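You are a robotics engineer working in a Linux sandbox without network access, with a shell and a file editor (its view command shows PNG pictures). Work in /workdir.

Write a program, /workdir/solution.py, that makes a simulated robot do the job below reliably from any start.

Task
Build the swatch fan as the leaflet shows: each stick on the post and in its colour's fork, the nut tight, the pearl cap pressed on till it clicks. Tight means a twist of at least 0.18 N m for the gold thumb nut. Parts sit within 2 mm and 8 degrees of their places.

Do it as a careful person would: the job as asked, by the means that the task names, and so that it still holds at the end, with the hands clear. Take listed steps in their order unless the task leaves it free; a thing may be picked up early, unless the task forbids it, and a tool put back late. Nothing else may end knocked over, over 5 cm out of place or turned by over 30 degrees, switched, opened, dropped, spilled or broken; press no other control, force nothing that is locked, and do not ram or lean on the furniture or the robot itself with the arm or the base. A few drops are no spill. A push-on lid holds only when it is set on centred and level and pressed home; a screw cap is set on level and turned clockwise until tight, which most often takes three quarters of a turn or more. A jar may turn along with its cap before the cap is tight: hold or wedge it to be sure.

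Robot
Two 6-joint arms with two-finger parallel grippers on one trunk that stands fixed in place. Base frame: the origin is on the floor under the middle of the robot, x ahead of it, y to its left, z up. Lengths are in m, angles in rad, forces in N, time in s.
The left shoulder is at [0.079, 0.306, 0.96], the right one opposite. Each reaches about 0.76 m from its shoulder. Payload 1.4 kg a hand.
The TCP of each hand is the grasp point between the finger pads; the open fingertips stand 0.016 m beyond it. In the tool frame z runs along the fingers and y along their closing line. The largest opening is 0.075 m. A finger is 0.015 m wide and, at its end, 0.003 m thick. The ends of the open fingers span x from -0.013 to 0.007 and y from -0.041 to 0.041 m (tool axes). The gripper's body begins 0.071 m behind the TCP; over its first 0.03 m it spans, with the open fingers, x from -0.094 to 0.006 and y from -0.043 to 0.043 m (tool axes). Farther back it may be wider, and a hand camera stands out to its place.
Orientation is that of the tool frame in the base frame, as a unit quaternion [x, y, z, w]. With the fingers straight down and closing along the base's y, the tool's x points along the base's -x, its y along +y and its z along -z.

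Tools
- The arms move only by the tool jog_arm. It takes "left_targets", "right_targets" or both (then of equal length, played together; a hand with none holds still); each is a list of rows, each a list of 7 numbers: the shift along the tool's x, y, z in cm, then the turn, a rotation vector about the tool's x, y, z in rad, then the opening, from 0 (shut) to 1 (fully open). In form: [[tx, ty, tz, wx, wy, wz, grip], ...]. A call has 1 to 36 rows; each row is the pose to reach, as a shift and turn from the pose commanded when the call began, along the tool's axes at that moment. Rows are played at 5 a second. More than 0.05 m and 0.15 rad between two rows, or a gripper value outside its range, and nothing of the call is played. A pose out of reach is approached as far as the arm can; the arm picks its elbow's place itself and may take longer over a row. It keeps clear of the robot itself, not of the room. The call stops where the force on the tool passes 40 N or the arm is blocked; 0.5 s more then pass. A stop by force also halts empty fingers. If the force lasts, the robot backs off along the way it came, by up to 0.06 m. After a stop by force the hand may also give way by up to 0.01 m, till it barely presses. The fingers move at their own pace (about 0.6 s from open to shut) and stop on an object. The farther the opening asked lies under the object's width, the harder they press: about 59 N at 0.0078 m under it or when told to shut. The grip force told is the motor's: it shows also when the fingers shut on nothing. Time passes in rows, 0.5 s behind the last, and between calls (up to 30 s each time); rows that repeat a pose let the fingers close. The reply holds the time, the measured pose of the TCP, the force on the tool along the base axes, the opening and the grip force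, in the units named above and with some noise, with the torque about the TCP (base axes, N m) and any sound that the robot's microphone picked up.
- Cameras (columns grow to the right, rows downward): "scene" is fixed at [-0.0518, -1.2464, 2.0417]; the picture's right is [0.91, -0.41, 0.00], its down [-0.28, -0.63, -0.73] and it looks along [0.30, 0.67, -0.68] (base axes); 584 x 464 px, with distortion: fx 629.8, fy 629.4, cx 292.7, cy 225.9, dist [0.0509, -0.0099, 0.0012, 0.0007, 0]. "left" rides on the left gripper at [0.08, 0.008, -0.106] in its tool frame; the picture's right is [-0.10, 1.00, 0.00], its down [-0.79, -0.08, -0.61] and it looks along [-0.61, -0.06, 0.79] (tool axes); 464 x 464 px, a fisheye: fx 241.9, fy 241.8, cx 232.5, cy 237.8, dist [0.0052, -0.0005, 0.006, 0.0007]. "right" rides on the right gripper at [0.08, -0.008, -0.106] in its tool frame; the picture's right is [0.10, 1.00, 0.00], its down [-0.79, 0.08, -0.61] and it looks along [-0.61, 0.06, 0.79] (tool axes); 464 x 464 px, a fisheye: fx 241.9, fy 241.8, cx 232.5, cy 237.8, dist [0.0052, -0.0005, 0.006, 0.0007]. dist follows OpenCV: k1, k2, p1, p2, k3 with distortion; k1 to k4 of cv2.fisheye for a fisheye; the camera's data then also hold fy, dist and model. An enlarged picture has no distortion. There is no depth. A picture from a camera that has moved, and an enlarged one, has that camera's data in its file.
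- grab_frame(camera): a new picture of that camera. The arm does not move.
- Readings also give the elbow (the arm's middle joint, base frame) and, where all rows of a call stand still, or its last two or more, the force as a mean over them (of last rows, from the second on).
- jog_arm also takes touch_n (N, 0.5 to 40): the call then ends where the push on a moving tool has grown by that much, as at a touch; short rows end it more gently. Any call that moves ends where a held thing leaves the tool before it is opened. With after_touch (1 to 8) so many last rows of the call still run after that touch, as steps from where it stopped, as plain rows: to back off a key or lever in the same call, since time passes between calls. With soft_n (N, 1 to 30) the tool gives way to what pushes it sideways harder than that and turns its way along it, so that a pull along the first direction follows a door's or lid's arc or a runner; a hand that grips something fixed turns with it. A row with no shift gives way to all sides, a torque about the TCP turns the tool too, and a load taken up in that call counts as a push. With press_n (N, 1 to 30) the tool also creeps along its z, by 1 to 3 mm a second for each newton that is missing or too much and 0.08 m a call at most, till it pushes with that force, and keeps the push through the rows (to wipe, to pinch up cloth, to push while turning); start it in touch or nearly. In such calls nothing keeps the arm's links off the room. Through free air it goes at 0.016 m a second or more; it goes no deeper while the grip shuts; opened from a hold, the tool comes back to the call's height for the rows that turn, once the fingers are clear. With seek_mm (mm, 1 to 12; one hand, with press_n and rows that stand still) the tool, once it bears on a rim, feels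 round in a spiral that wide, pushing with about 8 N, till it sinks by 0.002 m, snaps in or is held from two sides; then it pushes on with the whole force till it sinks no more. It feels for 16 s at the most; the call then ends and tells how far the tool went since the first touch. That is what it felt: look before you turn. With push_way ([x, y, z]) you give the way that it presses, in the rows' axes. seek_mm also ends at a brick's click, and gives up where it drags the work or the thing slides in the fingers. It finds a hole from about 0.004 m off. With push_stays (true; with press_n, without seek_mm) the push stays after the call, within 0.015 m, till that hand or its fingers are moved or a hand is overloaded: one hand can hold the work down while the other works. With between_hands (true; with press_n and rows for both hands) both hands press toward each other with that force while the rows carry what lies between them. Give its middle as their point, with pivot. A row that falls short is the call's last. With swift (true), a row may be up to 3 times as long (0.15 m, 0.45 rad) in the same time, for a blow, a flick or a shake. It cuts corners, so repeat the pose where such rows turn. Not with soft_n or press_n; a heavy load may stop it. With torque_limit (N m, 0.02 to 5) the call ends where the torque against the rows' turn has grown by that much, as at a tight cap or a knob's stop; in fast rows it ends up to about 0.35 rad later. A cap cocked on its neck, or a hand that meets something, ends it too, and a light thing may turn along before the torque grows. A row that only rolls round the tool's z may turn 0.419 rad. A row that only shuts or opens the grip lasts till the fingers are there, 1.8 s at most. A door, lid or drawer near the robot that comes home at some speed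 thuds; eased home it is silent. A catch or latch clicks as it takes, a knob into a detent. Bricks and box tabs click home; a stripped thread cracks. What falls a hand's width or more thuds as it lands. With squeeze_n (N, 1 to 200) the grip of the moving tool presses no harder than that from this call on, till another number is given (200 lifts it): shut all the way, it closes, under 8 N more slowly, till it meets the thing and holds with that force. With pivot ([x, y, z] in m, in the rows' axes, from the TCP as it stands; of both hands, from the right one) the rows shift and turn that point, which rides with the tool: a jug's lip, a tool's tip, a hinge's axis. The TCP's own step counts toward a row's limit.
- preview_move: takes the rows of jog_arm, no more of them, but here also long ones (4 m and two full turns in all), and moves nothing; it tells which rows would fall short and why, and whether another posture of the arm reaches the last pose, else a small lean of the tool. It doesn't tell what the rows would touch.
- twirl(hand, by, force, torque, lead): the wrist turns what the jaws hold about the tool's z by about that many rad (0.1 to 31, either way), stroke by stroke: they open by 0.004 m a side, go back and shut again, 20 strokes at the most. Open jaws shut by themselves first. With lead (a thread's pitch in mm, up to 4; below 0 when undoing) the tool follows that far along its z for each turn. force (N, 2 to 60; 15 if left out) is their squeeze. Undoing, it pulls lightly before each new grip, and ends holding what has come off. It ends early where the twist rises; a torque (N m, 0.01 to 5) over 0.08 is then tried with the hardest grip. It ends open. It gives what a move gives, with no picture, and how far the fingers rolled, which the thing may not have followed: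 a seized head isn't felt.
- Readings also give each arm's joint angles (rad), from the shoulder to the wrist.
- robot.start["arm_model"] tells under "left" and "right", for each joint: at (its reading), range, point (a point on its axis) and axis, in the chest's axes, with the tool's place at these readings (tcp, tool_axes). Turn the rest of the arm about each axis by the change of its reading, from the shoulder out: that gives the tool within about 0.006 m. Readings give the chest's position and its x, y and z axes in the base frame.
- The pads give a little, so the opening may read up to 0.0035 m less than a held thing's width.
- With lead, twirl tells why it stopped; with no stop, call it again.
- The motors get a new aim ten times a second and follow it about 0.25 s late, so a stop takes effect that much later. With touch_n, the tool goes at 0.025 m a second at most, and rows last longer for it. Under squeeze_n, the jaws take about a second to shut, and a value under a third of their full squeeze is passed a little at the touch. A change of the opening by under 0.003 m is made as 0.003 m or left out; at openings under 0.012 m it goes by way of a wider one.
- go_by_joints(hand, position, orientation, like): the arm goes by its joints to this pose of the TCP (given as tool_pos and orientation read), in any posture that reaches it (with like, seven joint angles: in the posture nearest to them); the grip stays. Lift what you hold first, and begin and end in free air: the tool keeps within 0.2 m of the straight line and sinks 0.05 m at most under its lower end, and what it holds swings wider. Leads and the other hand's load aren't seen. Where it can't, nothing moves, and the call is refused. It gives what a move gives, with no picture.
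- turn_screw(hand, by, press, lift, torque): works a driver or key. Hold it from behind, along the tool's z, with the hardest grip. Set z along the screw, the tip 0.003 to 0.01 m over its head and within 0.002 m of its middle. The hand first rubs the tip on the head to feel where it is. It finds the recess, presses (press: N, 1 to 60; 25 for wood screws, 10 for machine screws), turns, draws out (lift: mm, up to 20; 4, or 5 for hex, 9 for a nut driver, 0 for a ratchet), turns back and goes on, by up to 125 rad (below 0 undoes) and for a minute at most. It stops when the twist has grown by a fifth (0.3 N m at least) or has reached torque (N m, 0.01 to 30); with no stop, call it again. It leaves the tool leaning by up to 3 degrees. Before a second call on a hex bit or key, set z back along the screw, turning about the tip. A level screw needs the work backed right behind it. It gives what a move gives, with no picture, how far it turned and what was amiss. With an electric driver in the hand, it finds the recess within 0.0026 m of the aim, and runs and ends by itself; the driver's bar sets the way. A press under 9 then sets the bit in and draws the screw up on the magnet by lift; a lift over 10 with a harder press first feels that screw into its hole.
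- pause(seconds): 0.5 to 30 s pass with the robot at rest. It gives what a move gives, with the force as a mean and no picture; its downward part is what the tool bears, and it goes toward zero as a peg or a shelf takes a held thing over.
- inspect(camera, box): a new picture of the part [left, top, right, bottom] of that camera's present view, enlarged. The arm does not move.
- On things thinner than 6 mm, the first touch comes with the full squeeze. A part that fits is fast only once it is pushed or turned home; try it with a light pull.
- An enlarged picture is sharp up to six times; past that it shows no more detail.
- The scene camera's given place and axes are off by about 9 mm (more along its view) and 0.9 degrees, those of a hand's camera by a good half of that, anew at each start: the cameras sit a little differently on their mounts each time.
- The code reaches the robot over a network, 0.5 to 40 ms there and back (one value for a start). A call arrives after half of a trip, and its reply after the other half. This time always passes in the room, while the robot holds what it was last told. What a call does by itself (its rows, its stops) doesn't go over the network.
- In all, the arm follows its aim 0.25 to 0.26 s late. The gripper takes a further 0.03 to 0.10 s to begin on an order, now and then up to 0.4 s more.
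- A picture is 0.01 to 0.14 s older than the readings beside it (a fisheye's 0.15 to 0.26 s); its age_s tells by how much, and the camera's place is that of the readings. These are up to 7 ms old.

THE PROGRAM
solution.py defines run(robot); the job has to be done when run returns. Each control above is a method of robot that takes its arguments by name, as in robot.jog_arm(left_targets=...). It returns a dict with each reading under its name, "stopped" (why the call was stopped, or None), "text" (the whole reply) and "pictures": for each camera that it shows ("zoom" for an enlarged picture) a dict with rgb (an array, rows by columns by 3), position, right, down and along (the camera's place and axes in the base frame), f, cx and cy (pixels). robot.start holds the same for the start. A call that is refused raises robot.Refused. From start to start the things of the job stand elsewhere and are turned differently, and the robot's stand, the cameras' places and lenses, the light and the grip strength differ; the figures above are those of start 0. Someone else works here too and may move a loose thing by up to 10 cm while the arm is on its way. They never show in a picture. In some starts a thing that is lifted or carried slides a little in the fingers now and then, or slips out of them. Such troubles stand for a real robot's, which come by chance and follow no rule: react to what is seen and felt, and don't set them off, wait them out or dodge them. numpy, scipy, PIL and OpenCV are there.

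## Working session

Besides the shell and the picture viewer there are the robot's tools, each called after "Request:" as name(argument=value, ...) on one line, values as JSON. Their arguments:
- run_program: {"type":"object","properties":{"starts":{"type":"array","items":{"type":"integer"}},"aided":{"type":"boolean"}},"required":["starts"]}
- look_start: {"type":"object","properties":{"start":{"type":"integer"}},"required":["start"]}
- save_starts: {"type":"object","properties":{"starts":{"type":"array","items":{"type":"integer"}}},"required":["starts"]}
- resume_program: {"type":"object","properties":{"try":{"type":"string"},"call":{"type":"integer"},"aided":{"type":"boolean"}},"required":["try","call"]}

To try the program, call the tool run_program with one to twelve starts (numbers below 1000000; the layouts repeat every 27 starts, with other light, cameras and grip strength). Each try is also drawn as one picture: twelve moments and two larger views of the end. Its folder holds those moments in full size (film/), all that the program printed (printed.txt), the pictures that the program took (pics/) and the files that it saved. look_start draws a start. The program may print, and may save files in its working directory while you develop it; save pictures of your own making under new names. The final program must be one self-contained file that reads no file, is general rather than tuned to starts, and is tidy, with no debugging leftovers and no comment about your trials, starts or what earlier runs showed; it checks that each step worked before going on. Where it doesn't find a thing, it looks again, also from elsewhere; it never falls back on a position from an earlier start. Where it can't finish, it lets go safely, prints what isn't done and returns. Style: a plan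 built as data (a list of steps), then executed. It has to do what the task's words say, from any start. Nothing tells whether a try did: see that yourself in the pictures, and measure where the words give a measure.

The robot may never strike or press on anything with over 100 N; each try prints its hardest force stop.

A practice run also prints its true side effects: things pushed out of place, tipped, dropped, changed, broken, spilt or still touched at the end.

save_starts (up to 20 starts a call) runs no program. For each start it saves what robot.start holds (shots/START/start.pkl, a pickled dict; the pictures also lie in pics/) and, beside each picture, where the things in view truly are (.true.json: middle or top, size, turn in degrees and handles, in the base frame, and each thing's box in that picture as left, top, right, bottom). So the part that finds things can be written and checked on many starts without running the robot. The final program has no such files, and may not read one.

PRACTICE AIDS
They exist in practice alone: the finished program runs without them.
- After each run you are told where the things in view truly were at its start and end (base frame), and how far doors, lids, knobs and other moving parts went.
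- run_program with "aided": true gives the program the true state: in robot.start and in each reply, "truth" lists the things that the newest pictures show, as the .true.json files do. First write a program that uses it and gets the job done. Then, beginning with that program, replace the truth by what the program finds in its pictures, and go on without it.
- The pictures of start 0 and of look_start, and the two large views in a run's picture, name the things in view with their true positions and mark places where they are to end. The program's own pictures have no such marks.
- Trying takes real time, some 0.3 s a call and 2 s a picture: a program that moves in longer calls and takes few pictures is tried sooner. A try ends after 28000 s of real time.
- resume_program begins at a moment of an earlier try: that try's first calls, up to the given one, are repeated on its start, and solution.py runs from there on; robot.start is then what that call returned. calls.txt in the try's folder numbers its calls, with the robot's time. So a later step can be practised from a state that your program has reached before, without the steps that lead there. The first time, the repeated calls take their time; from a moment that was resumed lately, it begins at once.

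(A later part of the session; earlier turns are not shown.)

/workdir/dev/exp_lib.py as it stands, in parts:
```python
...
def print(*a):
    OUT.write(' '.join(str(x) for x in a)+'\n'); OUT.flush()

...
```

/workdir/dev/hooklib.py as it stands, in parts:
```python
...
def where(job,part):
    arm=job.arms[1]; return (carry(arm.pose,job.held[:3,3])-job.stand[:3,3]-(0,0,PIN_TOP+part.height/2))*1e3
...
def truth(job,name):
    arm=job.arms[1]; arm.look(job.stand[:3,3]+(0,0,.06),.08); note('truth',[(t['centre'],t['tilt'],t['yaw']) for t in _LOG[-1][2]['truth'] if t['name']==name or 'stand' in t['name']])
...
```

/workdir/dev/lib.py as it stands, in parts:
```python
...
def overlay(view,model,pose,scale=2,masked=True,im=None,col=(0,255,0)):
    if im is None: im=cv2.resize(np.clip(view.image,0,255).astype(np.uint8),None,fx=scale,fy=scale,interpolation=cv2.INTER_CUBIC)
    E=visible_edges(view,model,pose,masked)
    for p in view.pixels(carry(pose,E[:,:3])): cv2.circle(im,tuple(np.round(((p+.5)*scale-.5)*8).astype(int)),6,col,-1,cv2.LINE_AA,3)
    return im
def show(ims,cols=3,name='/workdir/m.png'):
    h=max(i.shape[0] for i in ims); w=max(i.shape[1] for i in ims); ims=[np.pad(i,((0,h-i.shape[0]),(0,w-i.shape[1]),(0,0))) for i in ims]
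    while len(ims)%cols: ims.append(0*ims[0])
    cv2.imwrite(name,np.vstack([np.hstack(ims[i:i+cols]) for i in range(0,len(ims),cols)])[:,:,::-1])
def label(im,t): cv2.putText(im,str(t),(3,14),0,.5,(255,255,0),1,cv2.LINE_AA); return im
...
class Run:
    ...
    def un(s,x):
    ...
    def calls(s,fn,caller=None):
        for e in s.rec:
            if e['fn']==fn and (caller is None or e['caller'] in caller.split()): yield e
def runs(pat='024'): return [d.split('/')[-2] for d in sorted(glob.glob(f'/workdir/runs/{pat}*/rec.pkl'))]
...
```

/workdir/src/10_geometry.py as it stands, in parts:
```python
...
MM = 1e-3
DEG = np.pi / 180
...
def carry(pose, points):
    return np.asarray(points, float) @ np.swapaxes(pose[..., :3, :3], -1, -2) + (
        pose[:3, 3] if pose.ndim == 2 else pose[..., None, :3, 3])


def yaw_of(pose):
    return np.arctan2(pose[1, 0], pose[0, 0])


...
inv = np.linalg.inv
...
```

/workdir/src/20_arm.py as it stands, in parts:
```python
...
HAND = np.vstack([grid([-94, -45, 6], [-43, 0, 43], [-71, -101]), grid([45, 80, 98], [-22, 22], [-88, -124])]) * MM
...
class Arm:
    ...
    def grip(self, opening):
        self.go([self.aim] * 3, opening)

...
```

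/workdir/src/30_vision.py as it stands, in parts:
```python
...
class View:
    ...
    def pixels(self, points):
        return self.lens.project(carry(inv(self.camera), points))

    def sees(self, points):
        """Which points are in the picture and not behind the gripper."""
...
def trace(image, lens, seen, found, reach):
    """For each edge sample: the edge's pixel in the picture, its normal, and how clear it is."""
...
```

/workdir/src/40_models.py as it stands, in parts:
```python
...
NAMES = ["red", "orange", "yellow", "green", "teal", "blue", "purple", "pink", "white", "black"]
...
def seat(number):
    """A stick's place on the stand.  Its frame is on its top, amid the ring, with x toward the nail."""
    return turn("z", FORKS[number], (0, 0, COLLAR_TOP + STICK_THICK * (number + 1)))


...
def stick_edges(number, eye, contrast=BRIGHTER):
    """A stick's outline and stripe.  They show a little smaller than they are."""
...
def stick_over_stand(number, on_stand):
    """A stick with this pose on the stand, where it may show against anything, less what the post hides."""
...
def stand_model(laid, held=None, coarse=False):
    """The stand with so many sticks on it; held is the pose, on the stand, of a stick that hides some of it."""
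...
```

View /workdir/m.png

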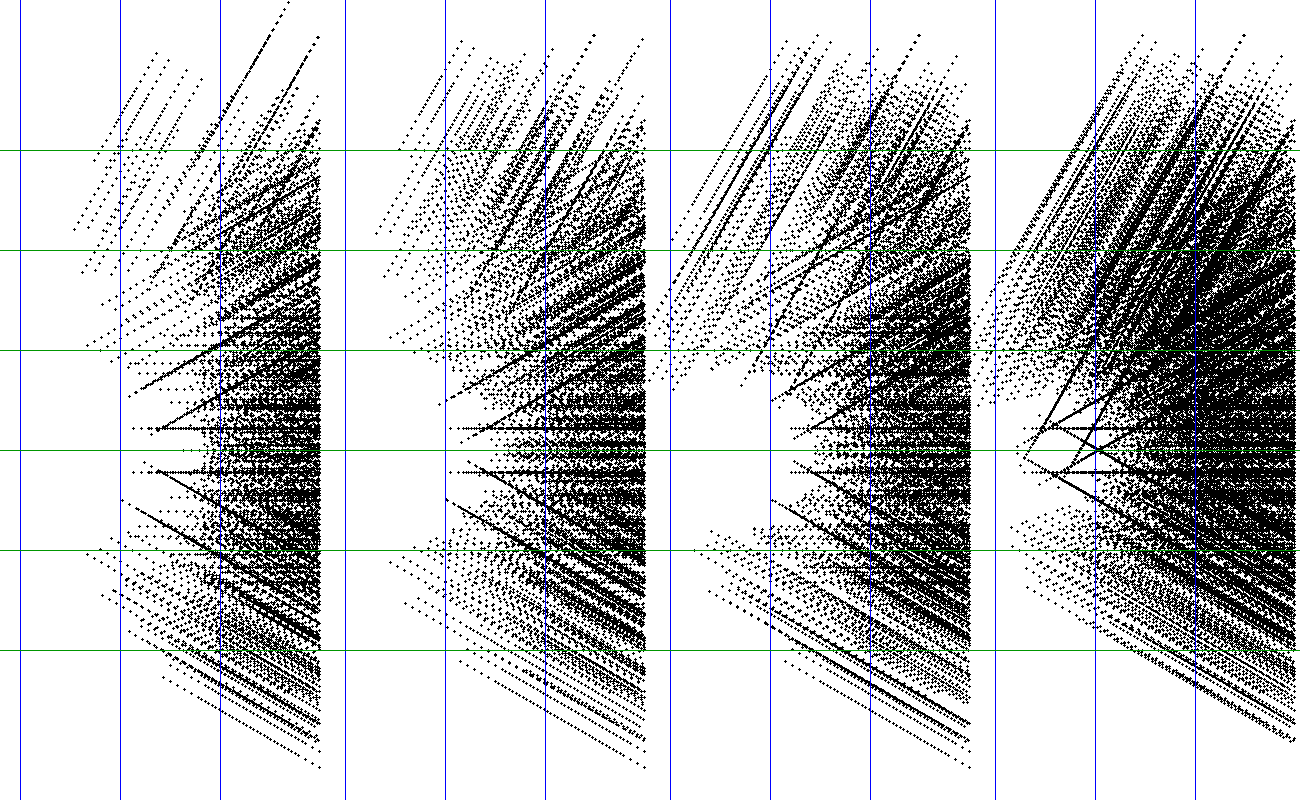

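```bash
cd /workdir/dev; export OMP_NUM_THREADS=1 OPENBLAS_NUM_THREADS=1; cat > p3.py <<'E'
from lib import *
P,Y,T=pickle.load(open('/tmp/prev.pkl','rb'))
C=carry(P,[(0.098,0,-0.106)])[:,0]; H=carry(P,HAND)
for i in np.where((Y==1)&(P[:,0,3]>0.225))[0]: print(T[i],P[i,:3,3],'cam',C[i],'minx',H[i,:,0].min().round(3))
E
python p3.py; cat /tmp/r1.txt
```

```text
[-30.   -90.   -30.     0.76] [ 0.24  -0.404  0.76 ] cam [ 0.256 -0.376  0.901] minx 0.137
[-30.   -90.   -30.     0.85] [ 0.24  -0.404  0.85 ] cam [ 0.256 -0.376  0.991] minx 0.137
[-30.   -90.     0.     0.76] [ 0.24  -0.404  0.76 ] cam [ 0.289 -0.319  0.866] minx 0.156
[-30.   -90.    20.     0.76] [ 0.24  -0.404  0.76 ] cam [ 0.304 -0.293  0.826] minx 0.171
[-30.   -90.    40.     0.76] [ 0.226 -0.396  0.76 ] cam [ 0.298 -0.272  0.778] minx 0.176
[-30.   -50.    20.     0.76] [ 0.226 -0.396  0.76 ] cam [ 0.204 -0.27   0.826] minx 0.177
[-30.   -50.    40.     0.76] [ 0.226 -0.396  0.76 ] cam [ 0.201 -0.255  0.778] minx 0.172
[-30.     0.    20.     0.76] [ 0.289 -0.432  0.76 ] cam [ 0.177 -0.368  0.826] minx 0.161
[-30.     0.    20.     0.85] [ 0.226 -0.396  0.85 ] cam [ 0.115 -0.332  0.916] minx 0.099
[-30.     0.    40.     0.76] [ 0.302 -0.44   0.76 ] cam [ 0.178 -0.368  0.778] minx 0.157
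[-30.     0.    40.     0.85] [ 0.24  -0.404  0.85 ] cam [ 0.116 -0.332  0.868] minx 0.095
[-30.     0.    40.     0.93] [ 0.254 -0.412  0.93 ] cam [ 0.13  -0.34   0.948] minx 0.109
[-30.    50.    20.     0.76] [ 0.233 -0.4    0.76 ] cam [ 0.113 -0.444  0.826] minx 0.099
[-30.    50.    40.     0.76] [ 0.24  -0.404  0.76 ] cam [ 0.105 -0.453  0.778] minx 0.087
[-30.    90.    20.     0.76] [ 0.226 -0.396  0.76 ] cam [ 0.162 -0.507  0.826] minx 0.14
[-30.    90.    40.     0.76] [ 0.233 -0.4    0.76 ] cam [ 0.162 -0.524  0.778] minx 0.137
[  0.   -50.    20.     0.76] [ 0.26 -0.3   0.76] cam [ 0.177 -0.202  0.826] minx 0.157
[  0.   -50.    40.     0.76] [ 0.276 -0.3    0.76 ] cam [ 0.184 -0.19   0.778] minx 0.16
[ 0.    0.   20.    0.76] [ 0.292 -0.3    0.76 ] cam [ 0.164 -0.3    0.826] minx 0.157
[ 0.    0.   20.    0.85] [ 0.252 -0.3    0.85 ] cam [ 0.124 -0.3    0.916] minx 0.117
[ 0.    0.   20.    0.93] [ 0.236 -0.3    0.93 ] cam [ 0.108 -0.3    0.996] minx 0.101
[ 0.    0.   40.    0.76] [ 0.316 -0.3    0.76 ] cam [ 0.173 -0.3    0.778] minx 0.161
[ 0.    0.   40.    0.85] [ 0.252 -0.3    0.85 ] cam [ 0.109 -0.3    0.868] minx 0.097
[ 0.    0.   40.    0.93] [ 0.284 -0.3    0.93 ] cam [ 0.141 -0.3    0.948] minx 0.129
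[ 0.   50.   20.    0.76] [ 0.244 -0.3    0.76 ] cam [ 0.161 -0.398  0.826] minx 0.141
[ 0.   50.   40.    0.76] [ 0.26 -0.3   0.76] cam [ 0.168 -0.41   0.778] minx 0.144
[ 30.   -90.    20.     0.76] [ 0.247 -0.192  0.76 ] cam [ 0.183 -0.081  0.826] minx 0.161
[ 30.   -90.    40.     0.76] [ 0.254 -0.188  0.76 ] cam [ 0.182 -0.064  0.778] minx 0.157
[ 30.   -50.    20.     0.76] [ 0.295 -0.164  0.76 ] cam [ 0.175 -0.12   0.826] minx 0.162
[ 30.   -50.    40.     0.76] [ 0.309 -0.156  0.76 ] cam [ 0.175 -0.107  0.778] minx 0.156
[30.    0.   20.    0.76] [ 0.282 -0.172  0.76 ] cam [ 0.17  -0.236  0.826] minx 0.154
[30.    0.   20.    0.85] [ 0.226 -0.204  0.85 ] cam [ 0.115 -0.268  0.916] minx 0.099
[30.    0.   40.    0.76] [ 0.295 -0.164  0.76 ] cam [ 0.171 -0.236  0.778] minx 0.15
[30.    0.   40.    0.85] [ 0.233 -0.2    0.85 ] cam [ 0.109 -0.272  0.868] minx 0.088
[30.    0.   40.    0.93] [ 0.254 -0.188  0.93 ] cam [ 0.13  -0.26   0.948] minx 0.109
[30.   50.   20.    0.76] [ 0.226 -0.204  0.76 ] cam [ 0.204 -0.33   0.826] minx 0.177
[30.   50.   40.    0.76] [ 0.226 -0.204  0.76 ] cam [ 0.201 -0.345  0.778] minx 0.172
[ 30.    90.   -30.     0.76] [ 0.254 -0.188  0.76 ] cam [ 0.27  -0.216  0.901] minx 0.151
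[ 30.    90.   -30.     0.85] [ 0.268 -0.18   0.85 ] cam [ 0.284 -0.208  0.991] minx 0.165
[30.   90.    0.    0.76] [ 0.261 -0.184  0.76 ] cam [ 0.31  -0.269  0.866] minx 0.177
[30.   90.   20.    0.76] [ 0.247 -0.192  0.76 ] cam [ 0.311 -0.303  0.826] minx 0.178
[30.   90.   40.    0.76] [ 0.226 -0.204  0.76 ] cam [ 0.298 -0.328  0.778] minx 0.176
[ 60.   -90.    20.     0.76] [0.24  0.012 0.76 ] cam [0.129 0.076 0.826] minx 0.112
[ 60.   -90.    40.     0.76] [0.24  0.012 0.76 ] cam [0.116 0.083 0.778] minx 0.095
[ 60.   -50.    20.     0.76] [0.24  0.012 0.76 ] cam [ 0.114 -0.011  0.826] minx 0.104
[ 60.   -50.    40.     0.76] [0.24  0.012 0.76 ] cam [ 0.099 -0.013  0.778] minx 0.084
[60.    0.   20.    0.76] [ 0.228 -0.009  0.76 ] cam [ 0.164 -0.12   0.826] minx 0.142
[60.    0.   40.    0.76] [0.24  0.012 0.76 ] cam [ 0.168 -0.112  0.778] minx 0.143
[ 60.    50.   -30.     0.76] [0.24  0.012 0.76 ] cam [ 0.251 -0.018  0.901] minx 0.154
[ 60.    50.   -30.     0.85] [0.24  0.012 0.85 ] cam [ 0.251 -0.018  0.991] minx 0.154
[60.   50.    0.    0.76] [0.24  0.012 0.76 ] cam [ 0.273 -0.08   0.866] minx 0.167
[60.   50.   20.    0.76] [0.24  0.012 0.76 ] cam [ 0.284 -0.109  0.826] minx 0.178
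[60.   50.   40.    0.76] [ 0.232 -0.002  0.76 ] cam [ 0.281 -0.137  0.778] minx 0.182
[ 60.    90.   -30.     0.76] [0.24  0.012 0.76 ] cam [ 0.268 -0.004  0.901] minx 0.104
[ 60.    90.   -30.     0.85] [0.24  0.012 0.85 ] cam [ 0.268 -0.004  0.991] minx 0.104
[60.   90.    0.    0.76] [0.24  0.012 0.76 ] cam [ 0.325 -0.037  0.866] minx 0.137
[60.   90.   20.    0.76] [0.24  0.012 0.76 ] cam [ 0.351 -0.053  0.826] minx 0.163
```

```bash
cd /workdir; grep -c "out of reach" runs/02[2-5]*/out.txt | grep -v ":0"; grep -h ">>" runs/025*/out.txt runs/024*/out.txt | sed 's/^[^>]*>> //' | sed 's/[0-9.]\+/N/g' | cut -c1-150 | sort | uniq -c | sort -rn | head -20; grep -h TROUBLE runs/025*/out.txt | cut -d' ' -f2- | sort | uniq -c; cat /tmp/r1.txt; ls runs/025*/rec.pkl
```

```text
runs/025_start72/out.txt:20
     21 jog_arm stopped in row N (right hand): the torque grew by the amount asked; the commanded pose is now the measured one stopped in row N (right hand): 
     14 jog_arm  right hand out of reach, approached as far as the arm can: row N (row N: joint N at its end (N is at the shoulder); short by N m and N rad)
     12 jog_arm  heard: snap
      5 jog_arm  right hand out of reach, approached as far as the arm can: row N (row N: the arm would meet the robot's body; short by N m and N rad)
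      4 jog_arm stopped in row N (left hand): the torque grew by the amount asked; the commanded pose is now the measured one stopped in row N (left hand): th
      2 jog_arm stopped in row N (right hand): the held thing left the tool; the commanded pose is now the measured one stopped in row N (right hand): the hel
      1 jog_arm stopped in row N (right hand): the held thing left the tool; the commanded pose is now the measured one heard: thud | stopped in row N (right 
      1 jog_arm  right hand out of reach, approached as far as the arm can: row N (row N: the arm can't take that pose from this posture; short by N m and N r
      1 TROUBLE it cannot be made out how the hub cover lies
      1 TROUBLE the black stick is not seen to lie in its fork
      1 TROUBLE the blue stick is not seen to lie in its fork
      1 TROUBLE the green stick is not seen to lie in its fork
      1 TROUBLE the hub cover could not be picked up
      4 TROUBLE the left arm does not reach there
      1 TROUBLE the orange stick does not go down into its fork
      4 TROUBLE the right arm does not reach there
      1 TROUBLE the right arm was stopped: stopped in row 1 (right hand): the held thing left the tool; the commanded pose is now the measured one
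      2 TROUBLE the stand is not where it was
      3 TROUBLE the teal stick could not be picked up
      5 TROUBLE the teal stick is not seen to lie in its fork
      2 TROUBLE the yellow stick is not seen to lie in its fork
runs/025_start54/rec.pkl
runs/025_start58/rec.pkl
runs/025_start73/rec.pkl
```

```bash
cd /workdir; grep -h "laid" runs/025_start{58,73,54}/out.txt | cut -c1-150
```

```text
[89/30] laid 0 0.75 62 0.96 True [ 0.69 -0.07  0.14] [ 0.69 -0.04  0.32] az 55 t 172.2
[119/41] laid 1 0.77 64 0.94 True [-0.49 -1.09  2.23] [-0.49 -0.75  2.76] az 55 t 219.7
[121/42] laid 1 0.77 57 0.84 True [ 0.41 -0.18  0.22] [ 0.41 -0.69  0.48] az -55 t 224.5
[151/53] laid 2 0.68 51 0.93 True [ 0.07 -0.72  2.11] [ 0.07 -0.33  2.81] az 55 t 272.2
[153/54] laid 2 0.68 55 0.84 True [0.86 0.54 0.16] [ 0.84 -1.09  0.32] az -55 t 276.9
[184/65] laid 3 0.7 53 0.91 True [-0.68 -1.58  5.79] [-0.7  -0.37  4.22] az 55 t 324.8
[186/66] laid 3 0.88 68 0.9 True [ 0.2  -1.97  5.39] [ 0.19 -1.09  4.24] az 80 t 327.1
[188/67] laid 3 0.57 47 0.89 True [0.92 0.14 0.21] [ 0.92 -0.43  0.44] az 40 t 329.8
[216/77] laid 4 0.84 63 0.87 True [-1.22 -1.38  4.46] [-1.22 -1.18  4.15] az 55 t 375.2
[218/78] laid 4 0.43 33 0.79 True [-0.03  0.65 -0.02] [-0.04 -0.52  0.02] az -55 t 379.7
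[220/79] laid 4 0.94 65 0.9 True [-0.31 -1.53  4.59] [-0.31 -1.48  4.07] az 80 t 384.9
[286/102] laid 4 0.48 43 0.87 True [-0.09  0.39  0.07] [-0.09  0.57  0.11] az 55 t 507.5
[288/103] laid 4 0.46 34 0.78 True [0.3  0.53 0.01] [ 0.29 -0.93  0.05] az -55 t 512.5
[290/104] laid 4 0.75 56 0.9 True [ 0.21  0.78 -2.08] [ -0.39   4.33 -11.85] az 80 t 517.7
[324/117] laid 4 0.9 69 0.86 True [-1.49 -1.55  4.72] [-1.49 -0.92  4.57] az 55 t 569.1
[326/118] laid 4 0.5 37 0.8 True [-0.27  0.63 -0.  ] [-0.28 -0.28  0.01] az -55 t 573.7
[328/119] laid 4 0.94 64 0.93 True [-0.44 -1.4   5.01] [-0.45 -1.45  4.12] az 80 t 578.8
[370/134] laid 4 0.42 37 0.87 True [-0.14  0.64  0.06] [-0.14  0.22  0.1 ] az 55 t 648.5
[372/135] laid 4 0.49 36 0.8 True [0.05 0.42 0.05] [0.05 0.7  0.08] az -55 t 653.8
[374/136] laid 4 0.78 61 0.9 True [-0.19 -0.09 -0.18] [-0.4   1.85 -6.07] az 80 t 659
[87/31] laid 0 0.83 67 0.96 True [ 0.63 -0.42  0.24] [ 0.63 -0.85  0.58] az 55 t 167.2
[113/40] laid 1 0.61 47 0.96 True [ 0.47 -0.27  0.25] [ 0.46 -1.39  0.6 ] az 55 t 209.1
[139/49] laid 2 0.64 49 0.96 True [ 0.6  -0.    0.35] [0.6  0.07 0.78] az 55 t 252.1
[169/60] laid 3 0.8 66 0.92 True [-1.27 -1.92  2.72] [-1.28 -0.61  2.76] az 55 t 298.7
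[171/61] laid 3 0.99 81 0.95 True [-0.76 -3.2   3.91] [-0.77 -1.75  3.12] az 80 t 301
[173/62] laid 3 0.66 56 0.89 True [ 0.05 -0.84  0.21] [0.03 0.6  0.57] az 40 t 303.7
[201/72] laid 4 0.93 74 0.88 True [-1.8  -2.81  6.78] [-1.81 -2.32  5.09] az 55 t 348.8
[203/73] laid 4 0.5 38 0.81 True [-0.06  0.14  0.03] [-0.07  0.73  0.06] az -55 t 353.3
[205/74] laid 4 0.94 64 0.92 True [-0.16 -2.77  5.73] [-0.18 -2.4   4.25] az 80 t 358.4
[91/30] laid 0 0.83 68 0.92 True [ 0.78 -0.04  0.26] [0.78 0.7  0.53] az -55 t 165.5
[195/72] laid 1 0.74 62 0.96 True [ 0.36 -0.51  0.05] [ 0.36 -0.68  0.08] az 55 t 331
[227/84] laid 2 0.67 52 0.95 True [-0.55 -0.63  3.99] [-0.55 -0.14  3.55] az 55 t 380.3
[229/85] laid 2 0.73 57 0.88 True [0.54 0.8  0.18] [ 0.53 -0.17  0.46] az -55 t 384.9
[257/95] laid 3 0.95 76 0.96 True [-0.77 -1.75  4.84] [-0.77 -0.99  4.03] az 55 t 429.4
[259/96] laid 3 0.64 52 0.92 True [0.64 0.3  0.1 ] [0.64 0.54 0.18] az -55 t 434.1
[287/106] laid 4 0.66 54 0.93 True [ 0.56 -0.2   0.29] [ 0.56 -0.21  0.71] az 55 t 478.4
[362/122] laid 5 0.93 76 0.94 True [ 0.04 -1.21  1.85] [ 0.03 -1.    3.17] az 55 t 606.5
[364/123] laid 5 0.9 65 0.88 True [ 0.67 -0.55 -0.06] [0.6  1.71 2.76] az -55 t 611
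[366/124] laid 5 0.94 70 0.93 True [-0.03 -2.47  4.97] [-0.04 -1.72  4.39] az 80 t 616.3
[410/141] laid 5 0.86 72 0.93 True [-0.31 -1.13  2.31] [-0.32 -1.04  3.47] az 55 t 682.7
[412/142] laid 5 0.77 65 0.86 True [0.4  0.24 0.08] [0.4  0.2  0.14] az -55 t 687.3
[444/154] laid 6 0.9 64 0.86 True [-0.57 -1.09  0.85] [-0.58 -2.01  2.42] az 55 t 737.5
[468/162] laid 7 0.95 80 0.9 True [-0.03 -1.09  1.06] [-0.05 -0.49  2.78] az 55 t 777.5
[493/171] laid 8 0.93 81 0.83 True [ 0.3  -0.21 -0.  ] [0.3  0.04 0.02] az 55 t 815.7
[521/181] laid 9 0.88 62 0.86 True [-0.44 -0.9   0.94] [-0.45 -1.15  2.12] az 55 t 861.1
```

```bash
cd /workdir/dev; export OMP_NUM_THREADS=1 OPENBLAS_NUM_THREADS=1; cat > s1.py <<'E'
from lib import *
ims=[]
for name,pics in (('025_start58',(77,78,79)),('025_start73',(72,73,74))):
    R=Run(name)
    for e in R.calls('follow_stick','check_stick'):
        view,number,pose,stand=R.un(e['args'])
        if int(view.tag.split(':')[1]) not in pics: continue
        fit=R.un(e['res']); t=view.truth[NAMES[number]+' swatch stick']; s=view.truth['swatch fan stand']
        print(view.tag,{k:v for k,v in t.items() if k!='box'},s.get('middle'),s.get('turn'), stand[:3,3], yaw_of(stand)/DEG)
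        m=stick_over_stand(number,seat(number)); sc=5
        im=overlay(view,m,pose,sc); overlay(view,m,fit.pose,sc,im=im,col=(255,0,0)); overlay(view,stand_model(number,seat(number)),stand,sc,im=im,col=(255,255,0))
        c=(view.pixels(carry(pose,(0.04,0,0)))*sc).astype(int); x0,y0=np.clip(c-330,0,464*sc-660)
        ims.append(label(im[y0:y0+660,x0:x0+660].copy(),view.tag))
show(ims)
E
python s1.py
```

```text
58:77 {'name': 'teal swatch stick', 'centre': [0.415, -0.025, 0.772], 'size': [0.02, 0.134, 0.005], 'yaw': -163.0, 'tilt': 0, 'foot_top_z': [0.77, 0.775]} None None [0.398 0.02  0.74 ] -175.1541276869268
58:78 {'name': 'teal swatch stick', 'centre': [0.415, -0.025, 0.772], 'size': [0.02, 0.134, 0.005], 'yaw': -163.0, 'tilt': 0, 'foot_top_z': [0.77, 0.775]} None None [0.398 0.015 0.741] -175.6772632882025
58:79 {'name': 'teal swatch stick', 'centre': [0.415, -0.025, 0.772], 'size': [0.02, 0.134, 0.005], 'yaw': -163.0, 'tilt': 0, 'foot_top_z': [0.77, 0.775]} None None [0.399 0.02  0.74 ] -175.24214583037775
73:72 {'name': 'teal swatch stick', 'centre': [0.414, -0.021, 0.772], 'size': [0.02, 0.134, 0.005], 'yaw': -170.0, 'tilt': 0, 'foot_top_z': [0.77, 0.775]} None None [0.397 0.036 0.741] 179.7099919574045
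73:73 {'name': 'teal swatch stick', 'centre': [0.414, -0.021, 0.772], 'size': [0.02, 0.134, 0.005], 'yaw': -170.0, 'tilt': 0, 'foot_top_z': [0.77, 0.775]} None None [0.395 0.033 0.741] 179.26859215586387
73:74 {'name': 'teal swatch stick', 'centre': [0.414, -0.021, 0.772], 'size': [0.02, 0.134, 0.005], 'yaw': -170.0, 'tilt': 0, 'foot_top_z': [0.77, 0.775]} None None [0.397 0.036 0.74 ] 179.73144129097497
```

View /workdir/m.png

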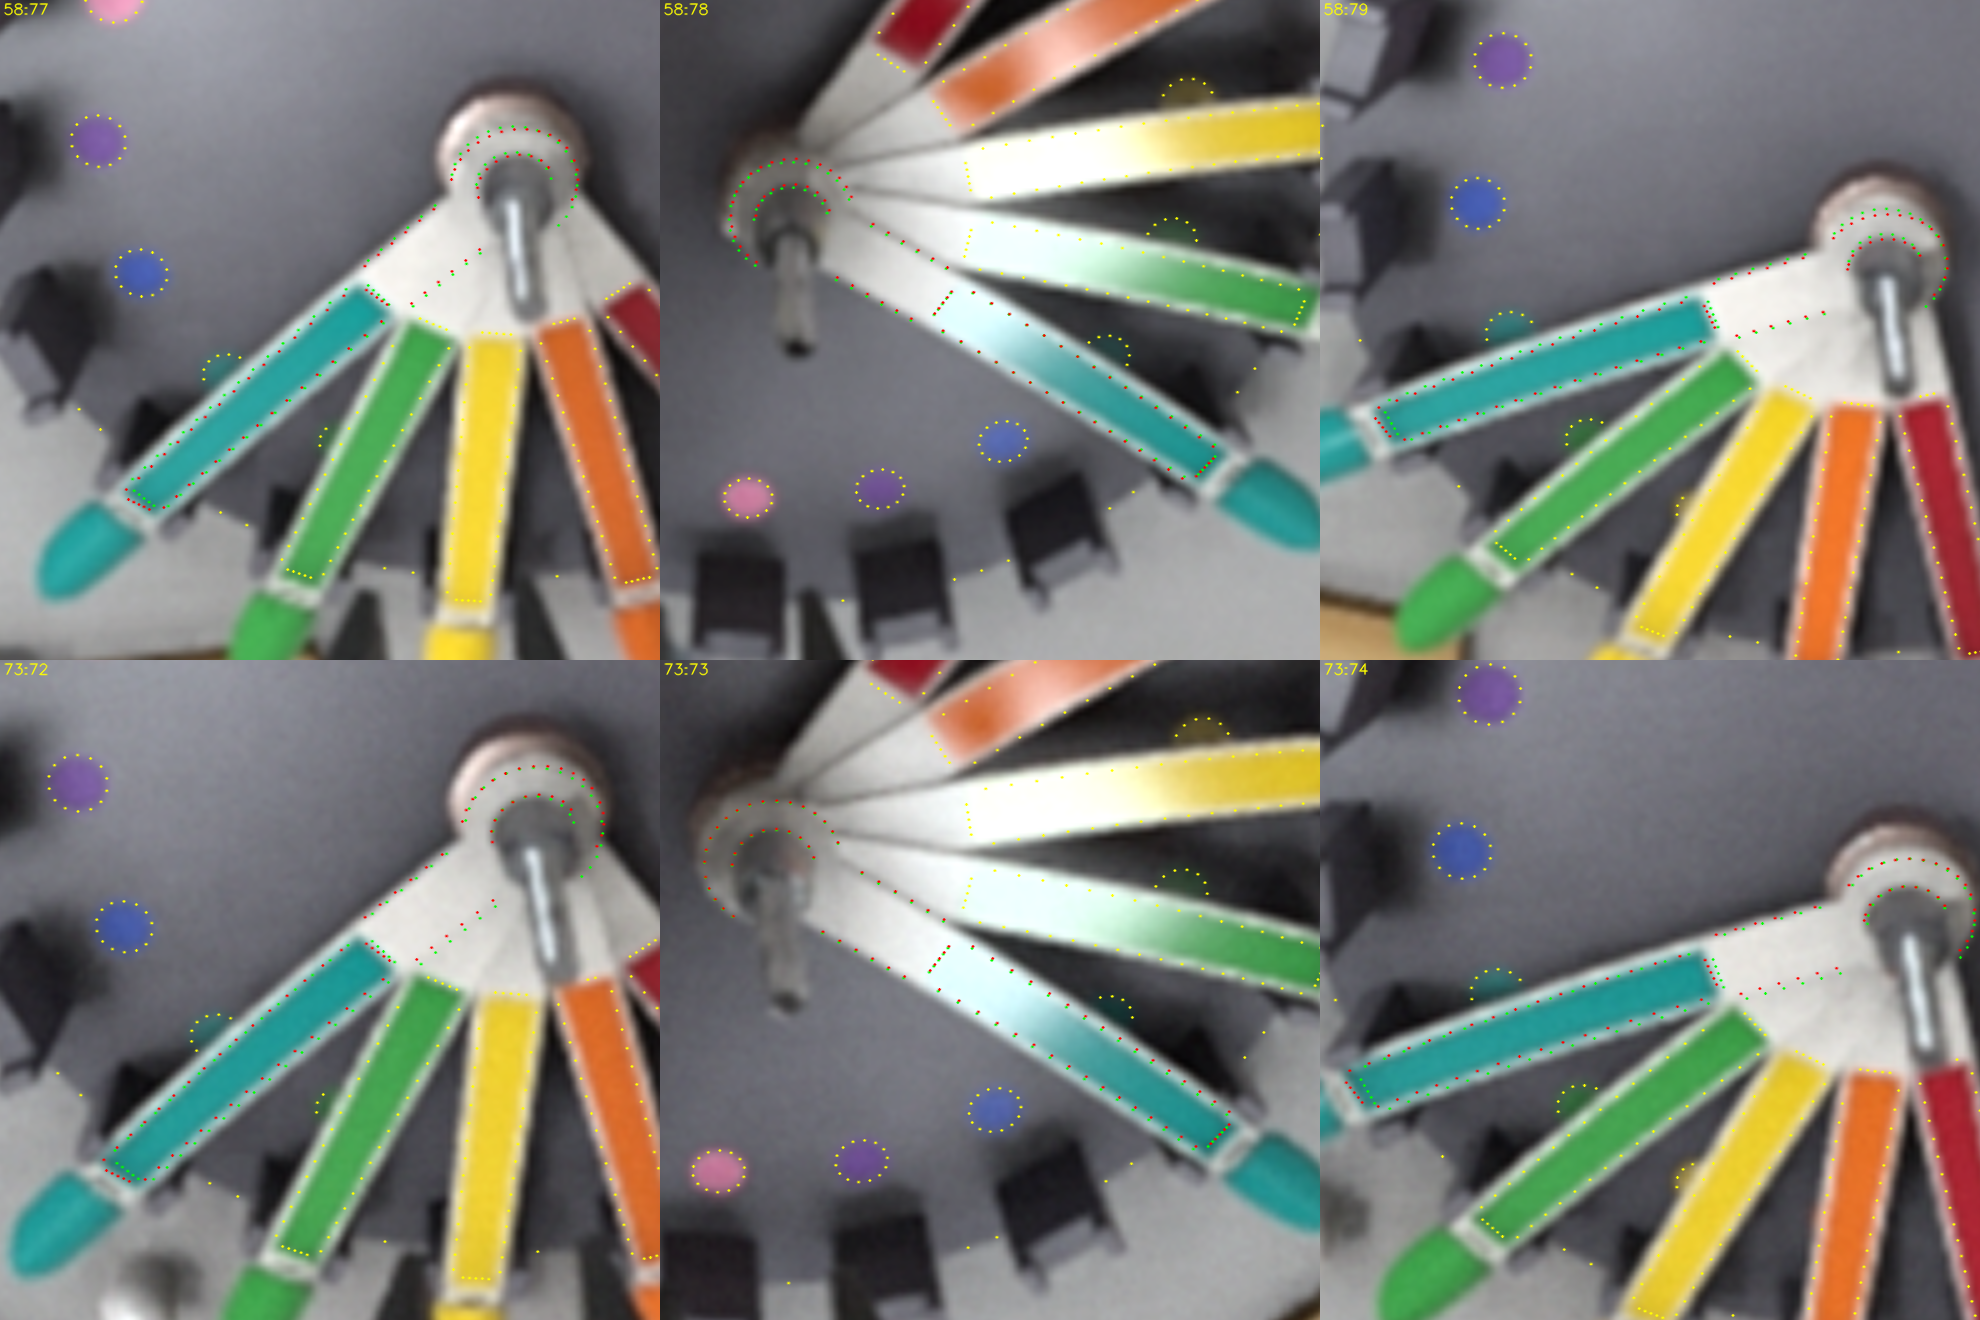

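```bash
cd /workdir/dev; export OMP_NUM_THREADS=1 OPENBLAS_NUM_THREADS=1; cat > s2.py <<'E'
from lib import *
def one(name):
    R=Run(name); out=[]
    for e in R.calls('follow_stick','check_stick'):
        view,number,pose,stand=R.un(e['args'])
        if number==8: continue
        eye=carry(inv(pose),view.eye); E=stick_edges(number,eye); E[:,:2]/=0.985
        E=E[view.sees(carry(pose,E[:,:3]))]
        tg,nm,cl=trace(view.image,view.lens,inv(view.camera)@pose,E,2.5)
        p0=view.pixels(carry(pose,E[:,:3])); p1=view.pixels(carry(pose,E[:,:3]+MM*E[:,3:6]))
        off=((tg-p0)*nm).sum(1)/((p1-p0)*nm).sum(1)
        def g(m): m=m&(cl>0.5); return np.median(off[m]) if m.sum()>2 else np.nan
        x,y=E[:,0]*1e3,E[:,1]*1e3
        out.append([g(abs(x-29.8)<.01),g(abs(x-93)<.01),g((abs(y-4.5)<.01)&(x>32)),g((abs(y+4.5)<.01)&(x>32))])
    return np.array(out)
for n in runs('025'):
    o=one(n); print(n,len(o),'in/out end',np.nanmedian(o[:,:2],0),'length excess',np.nanmedian(o[:,0]+o[:,1]).round(2),np.nanstd(o[:,0]+o[:,1]).round(2),'width excess',np.nanmedian(o[:,2]+o[:,3]).round(2))
E
python s2.py; cat /tmp/r1.txt; cat c8.py | head -60
```

```text
025_start54 15 in/out end [-0.636  1.045] length excess 0.41 0.23 width excess -1.04
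025_start58 20 in/out end [-0.584  0.728] length excess 0.12 0.17 width excess -1.71
025_start73 9 in/out end [-0.394  0.13 ] length excess -0.05 0.34 width excess -1.62
from lib import *
from c7 import carries,centred
def step(v,n,h,stand):
    f=follow_stick(v,n,v.tool@h,stand); s=untwist(inv(v.tool@h)@f.pose); s[3]=0
    return (h@twist(s) if f.support>.6 else h),f
def work(name):
    R=Run(name); out=[]; inj=[]; rng=np.random.default_rng(0)
    for c in carries(R):
        pe=c['picks'][-1]; v0=R.un(pe['args'][0]); n=pe['args'][1]; p0=R.un(pe['res']).pose
        h=h0=centred(inv(v0.tool)@fit_stick(v0,n,p0,3,(1,.5)).pose)
        for k,e in enumerate(c['see']):
            v,st=R.un(e['args'][0]),R.un(e['res']); h1,f=step(v,n,h,e['stand'])
            out.append((v.tag,n,k,f.support,f.count,untwist(inv(h)@h1)*MD,untwist(inv(h0)@h1)*MD)); h=h1
            if k in(0,2) and f.support>.6:
                d=[shift(x=rng.choice([-1,1])*rng.uniform(2.5,10)*MM),shift(.061)@turn('y',rng.choice([-1,1])*rng.uniform(3,10)*DEG)@shift(-.061),shift(z=rng.choice([-1,1])*rng.uniform(2.5,5)*MM)][kind:=rng.integers(3)]
                h2,g=step(v,n,h@d,e['stand']); inj.append((v.tag,n,kind,g.support,untwist(d)*MD,untwist(inv(h)@h2)*MD))
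    return out,inj
if __name__=='__main__':
    X=pmap(work,runs()); D=sum((x[0] for x in X),[]); I=sum((x[1] for x in X),[])
    print(len(D),np.percentile([d[3] for d in D],[0,1,5,50]))
    for d in D:
        if d[3]<.62 or (d[2] and (np.abs(d[5][:3]).max()>1.3 or abs(d[5][4])>1.2)): print(*d[:3],'%.2f'%d[3],d[4],d[5].round(1),d[6].round(1))
    for kind in range(3):
        A=np.array([norm(d[5][:3]) for d in I if d[2]==kind]); print('inj',kind,len(A),np.percentile(A,[50,75,90,100]).round(1),(A>2.5).sum(),'unseen',sum(d[3]<=.6 for d in I if d[2]==kind))
    for d in sorted(I,key=lambda d:-norm(d[5][:3]))[:14]: print(*d[:3],'%.2f'%d[3],d[4].round(1),d[5].round(1))
```

```bash
cd /workdir; python - <<'E'
import glob,re,numpy as np
for b in ('024','025'):
    for f in sorted(glob.glob(f'runs/{b}*/out.txt')):
        t=open(f).read()
        h=[float(x) for x in re.findall(r'hover.* z ([\d.]+)',t)]; g=[float(x) for x in re.findall(r'at grip.* z ([\d.]+)',t)]
        s=[float(x) for x in re.findall(r'at grip ([\d.]+)',t)]
        st=re.findall(r'stage -1.5 ring \[([^\]]*)\] fork \[([^\]]*)\]',t)
        st=np.array([[float(v) for v in (a+' '+b).split()] for a,b in st]).reshape(-1,6)
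        if h: print(f[5:16],'hover %.1f grip %.1f sup %.2f'%(np.median(h)*1e3-762,np.median(g)*1e3-762,np.median(s)),np.median(st,0).round(1) if len(st) else '',st[:,2].max() if len(st) else '')
E
```

```text
024_start28 hover -2.8 grip -2.9 sup 0.93 [ 1.1  0.2 -0.1  1.1  0.2  0.1] 7.87
024_start30 hover -2.4 grip -2.3 sup 0.89 [ 1.2 -0.2 -0.6  1.2 -0.3  0. ] 0.02
024_start32 hover -2.3 grip -2.3 sup 0.88 [ 1.3 -0.2 -0.5  1.3 -0.4 -0.2] 2.16
024_start35 hover -1.9 grip -1.6 sup 0.93 [ 0.7 -0.   0.4  0.7 -0.4  0.7] 0.39
024_start37 hover 7.4 grip -2.2 sup 0.80 [ 1.4  0.2 -0.4  1.4 -0.5 -0.1] 0.89
024_start38 hover -2.5 grip -2.5 sup 0.93 [ 1.   0.3 -0.2  1.   0.3  0.1] 2.6
024_start39 hover -2.1 grip -2.2 sup 0.93 [0.8 0.2 0.2 0.8 0.2 0.5] 13.11
024_start40 hover -2.5 grip -2.5 sup 0.88 [ 0.3 -0.   0.5  0.3  0.2  0.8] 4.24
024_start41 hover -2.5 grip -2.6 sup 0.92 [ 0.6  0.  -0.5  0.6  0.2 -0.4] 1.22
024_start43 hover -1.7 grip -1.7 sup 0.93 [ 1.1 -0.  -0.1  1.1 -0.   0. ] 4.92
024_start47 hover -2.0 grip -2.3 sup 0.90 [1.  0.4 0.1 1.  0.4 0.4] 5.48
024_start48 hover -1.9 grip -2.3 sup 0.93 [ 1.2  0.  -0.6  1.2  0.1 -0.3] 0.51
025_start54 hover -1.2 grip -1.8 sup 0.92 [ 0.6 -0.   3.3  0.6 -0.2  3.9] 4.14
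025_start56 hover -1.0 grip -1.6 sup 0.94 [ 0.4  0.   0.5  0.4 -0.2  1. ] 1.58
025_start58 hover 0.8 grip -1.3 sup 0.82 [0.2 0.4 0.5 0.2 0.5 1. ] 2.1
025_start60 hover -1.5 grip -2.1 sup 0.89 [ 0.6 -0.   1.3  0.6 -0.2  1.3] 2.14
025_start61 hover -0.6 grip -1.2 sup 0.88 [0.5 0.2 0.8 0.5 0.2 0.8] 1.39
025_start69 hover -0.7 grip -1.7 sup 0.85 [ 0.5 -0.2  0.8  0.5 -0.3  1.1] 1.5
025_start71 hover -1.0 grip -1.4 sup 0.86 [ 0.4 -0.   0.6  0.4 -0.1  0.9] 1.51
025_start72 hover -0.7 grip -1.3 sup 0.92 [0.3 0.1 0.7 0.3 0.1 1.1] 1.08
025_start73 hover 0.0 grip -1.4 sup 0.84 [0.2 0.2 1.  0.2 0.1 1. ] 1.32
025_start76 hover -0.7 grip -1.4 sup 0.85 [ 0.7 -0.3  0.7  0.6 -0.2  1.1] 1.05
025_start77 hover -0.7 grip -1.4 sup 0.87 [ 0.4 -0.   1.   0.4 -0.1  1.2] 1.95
```

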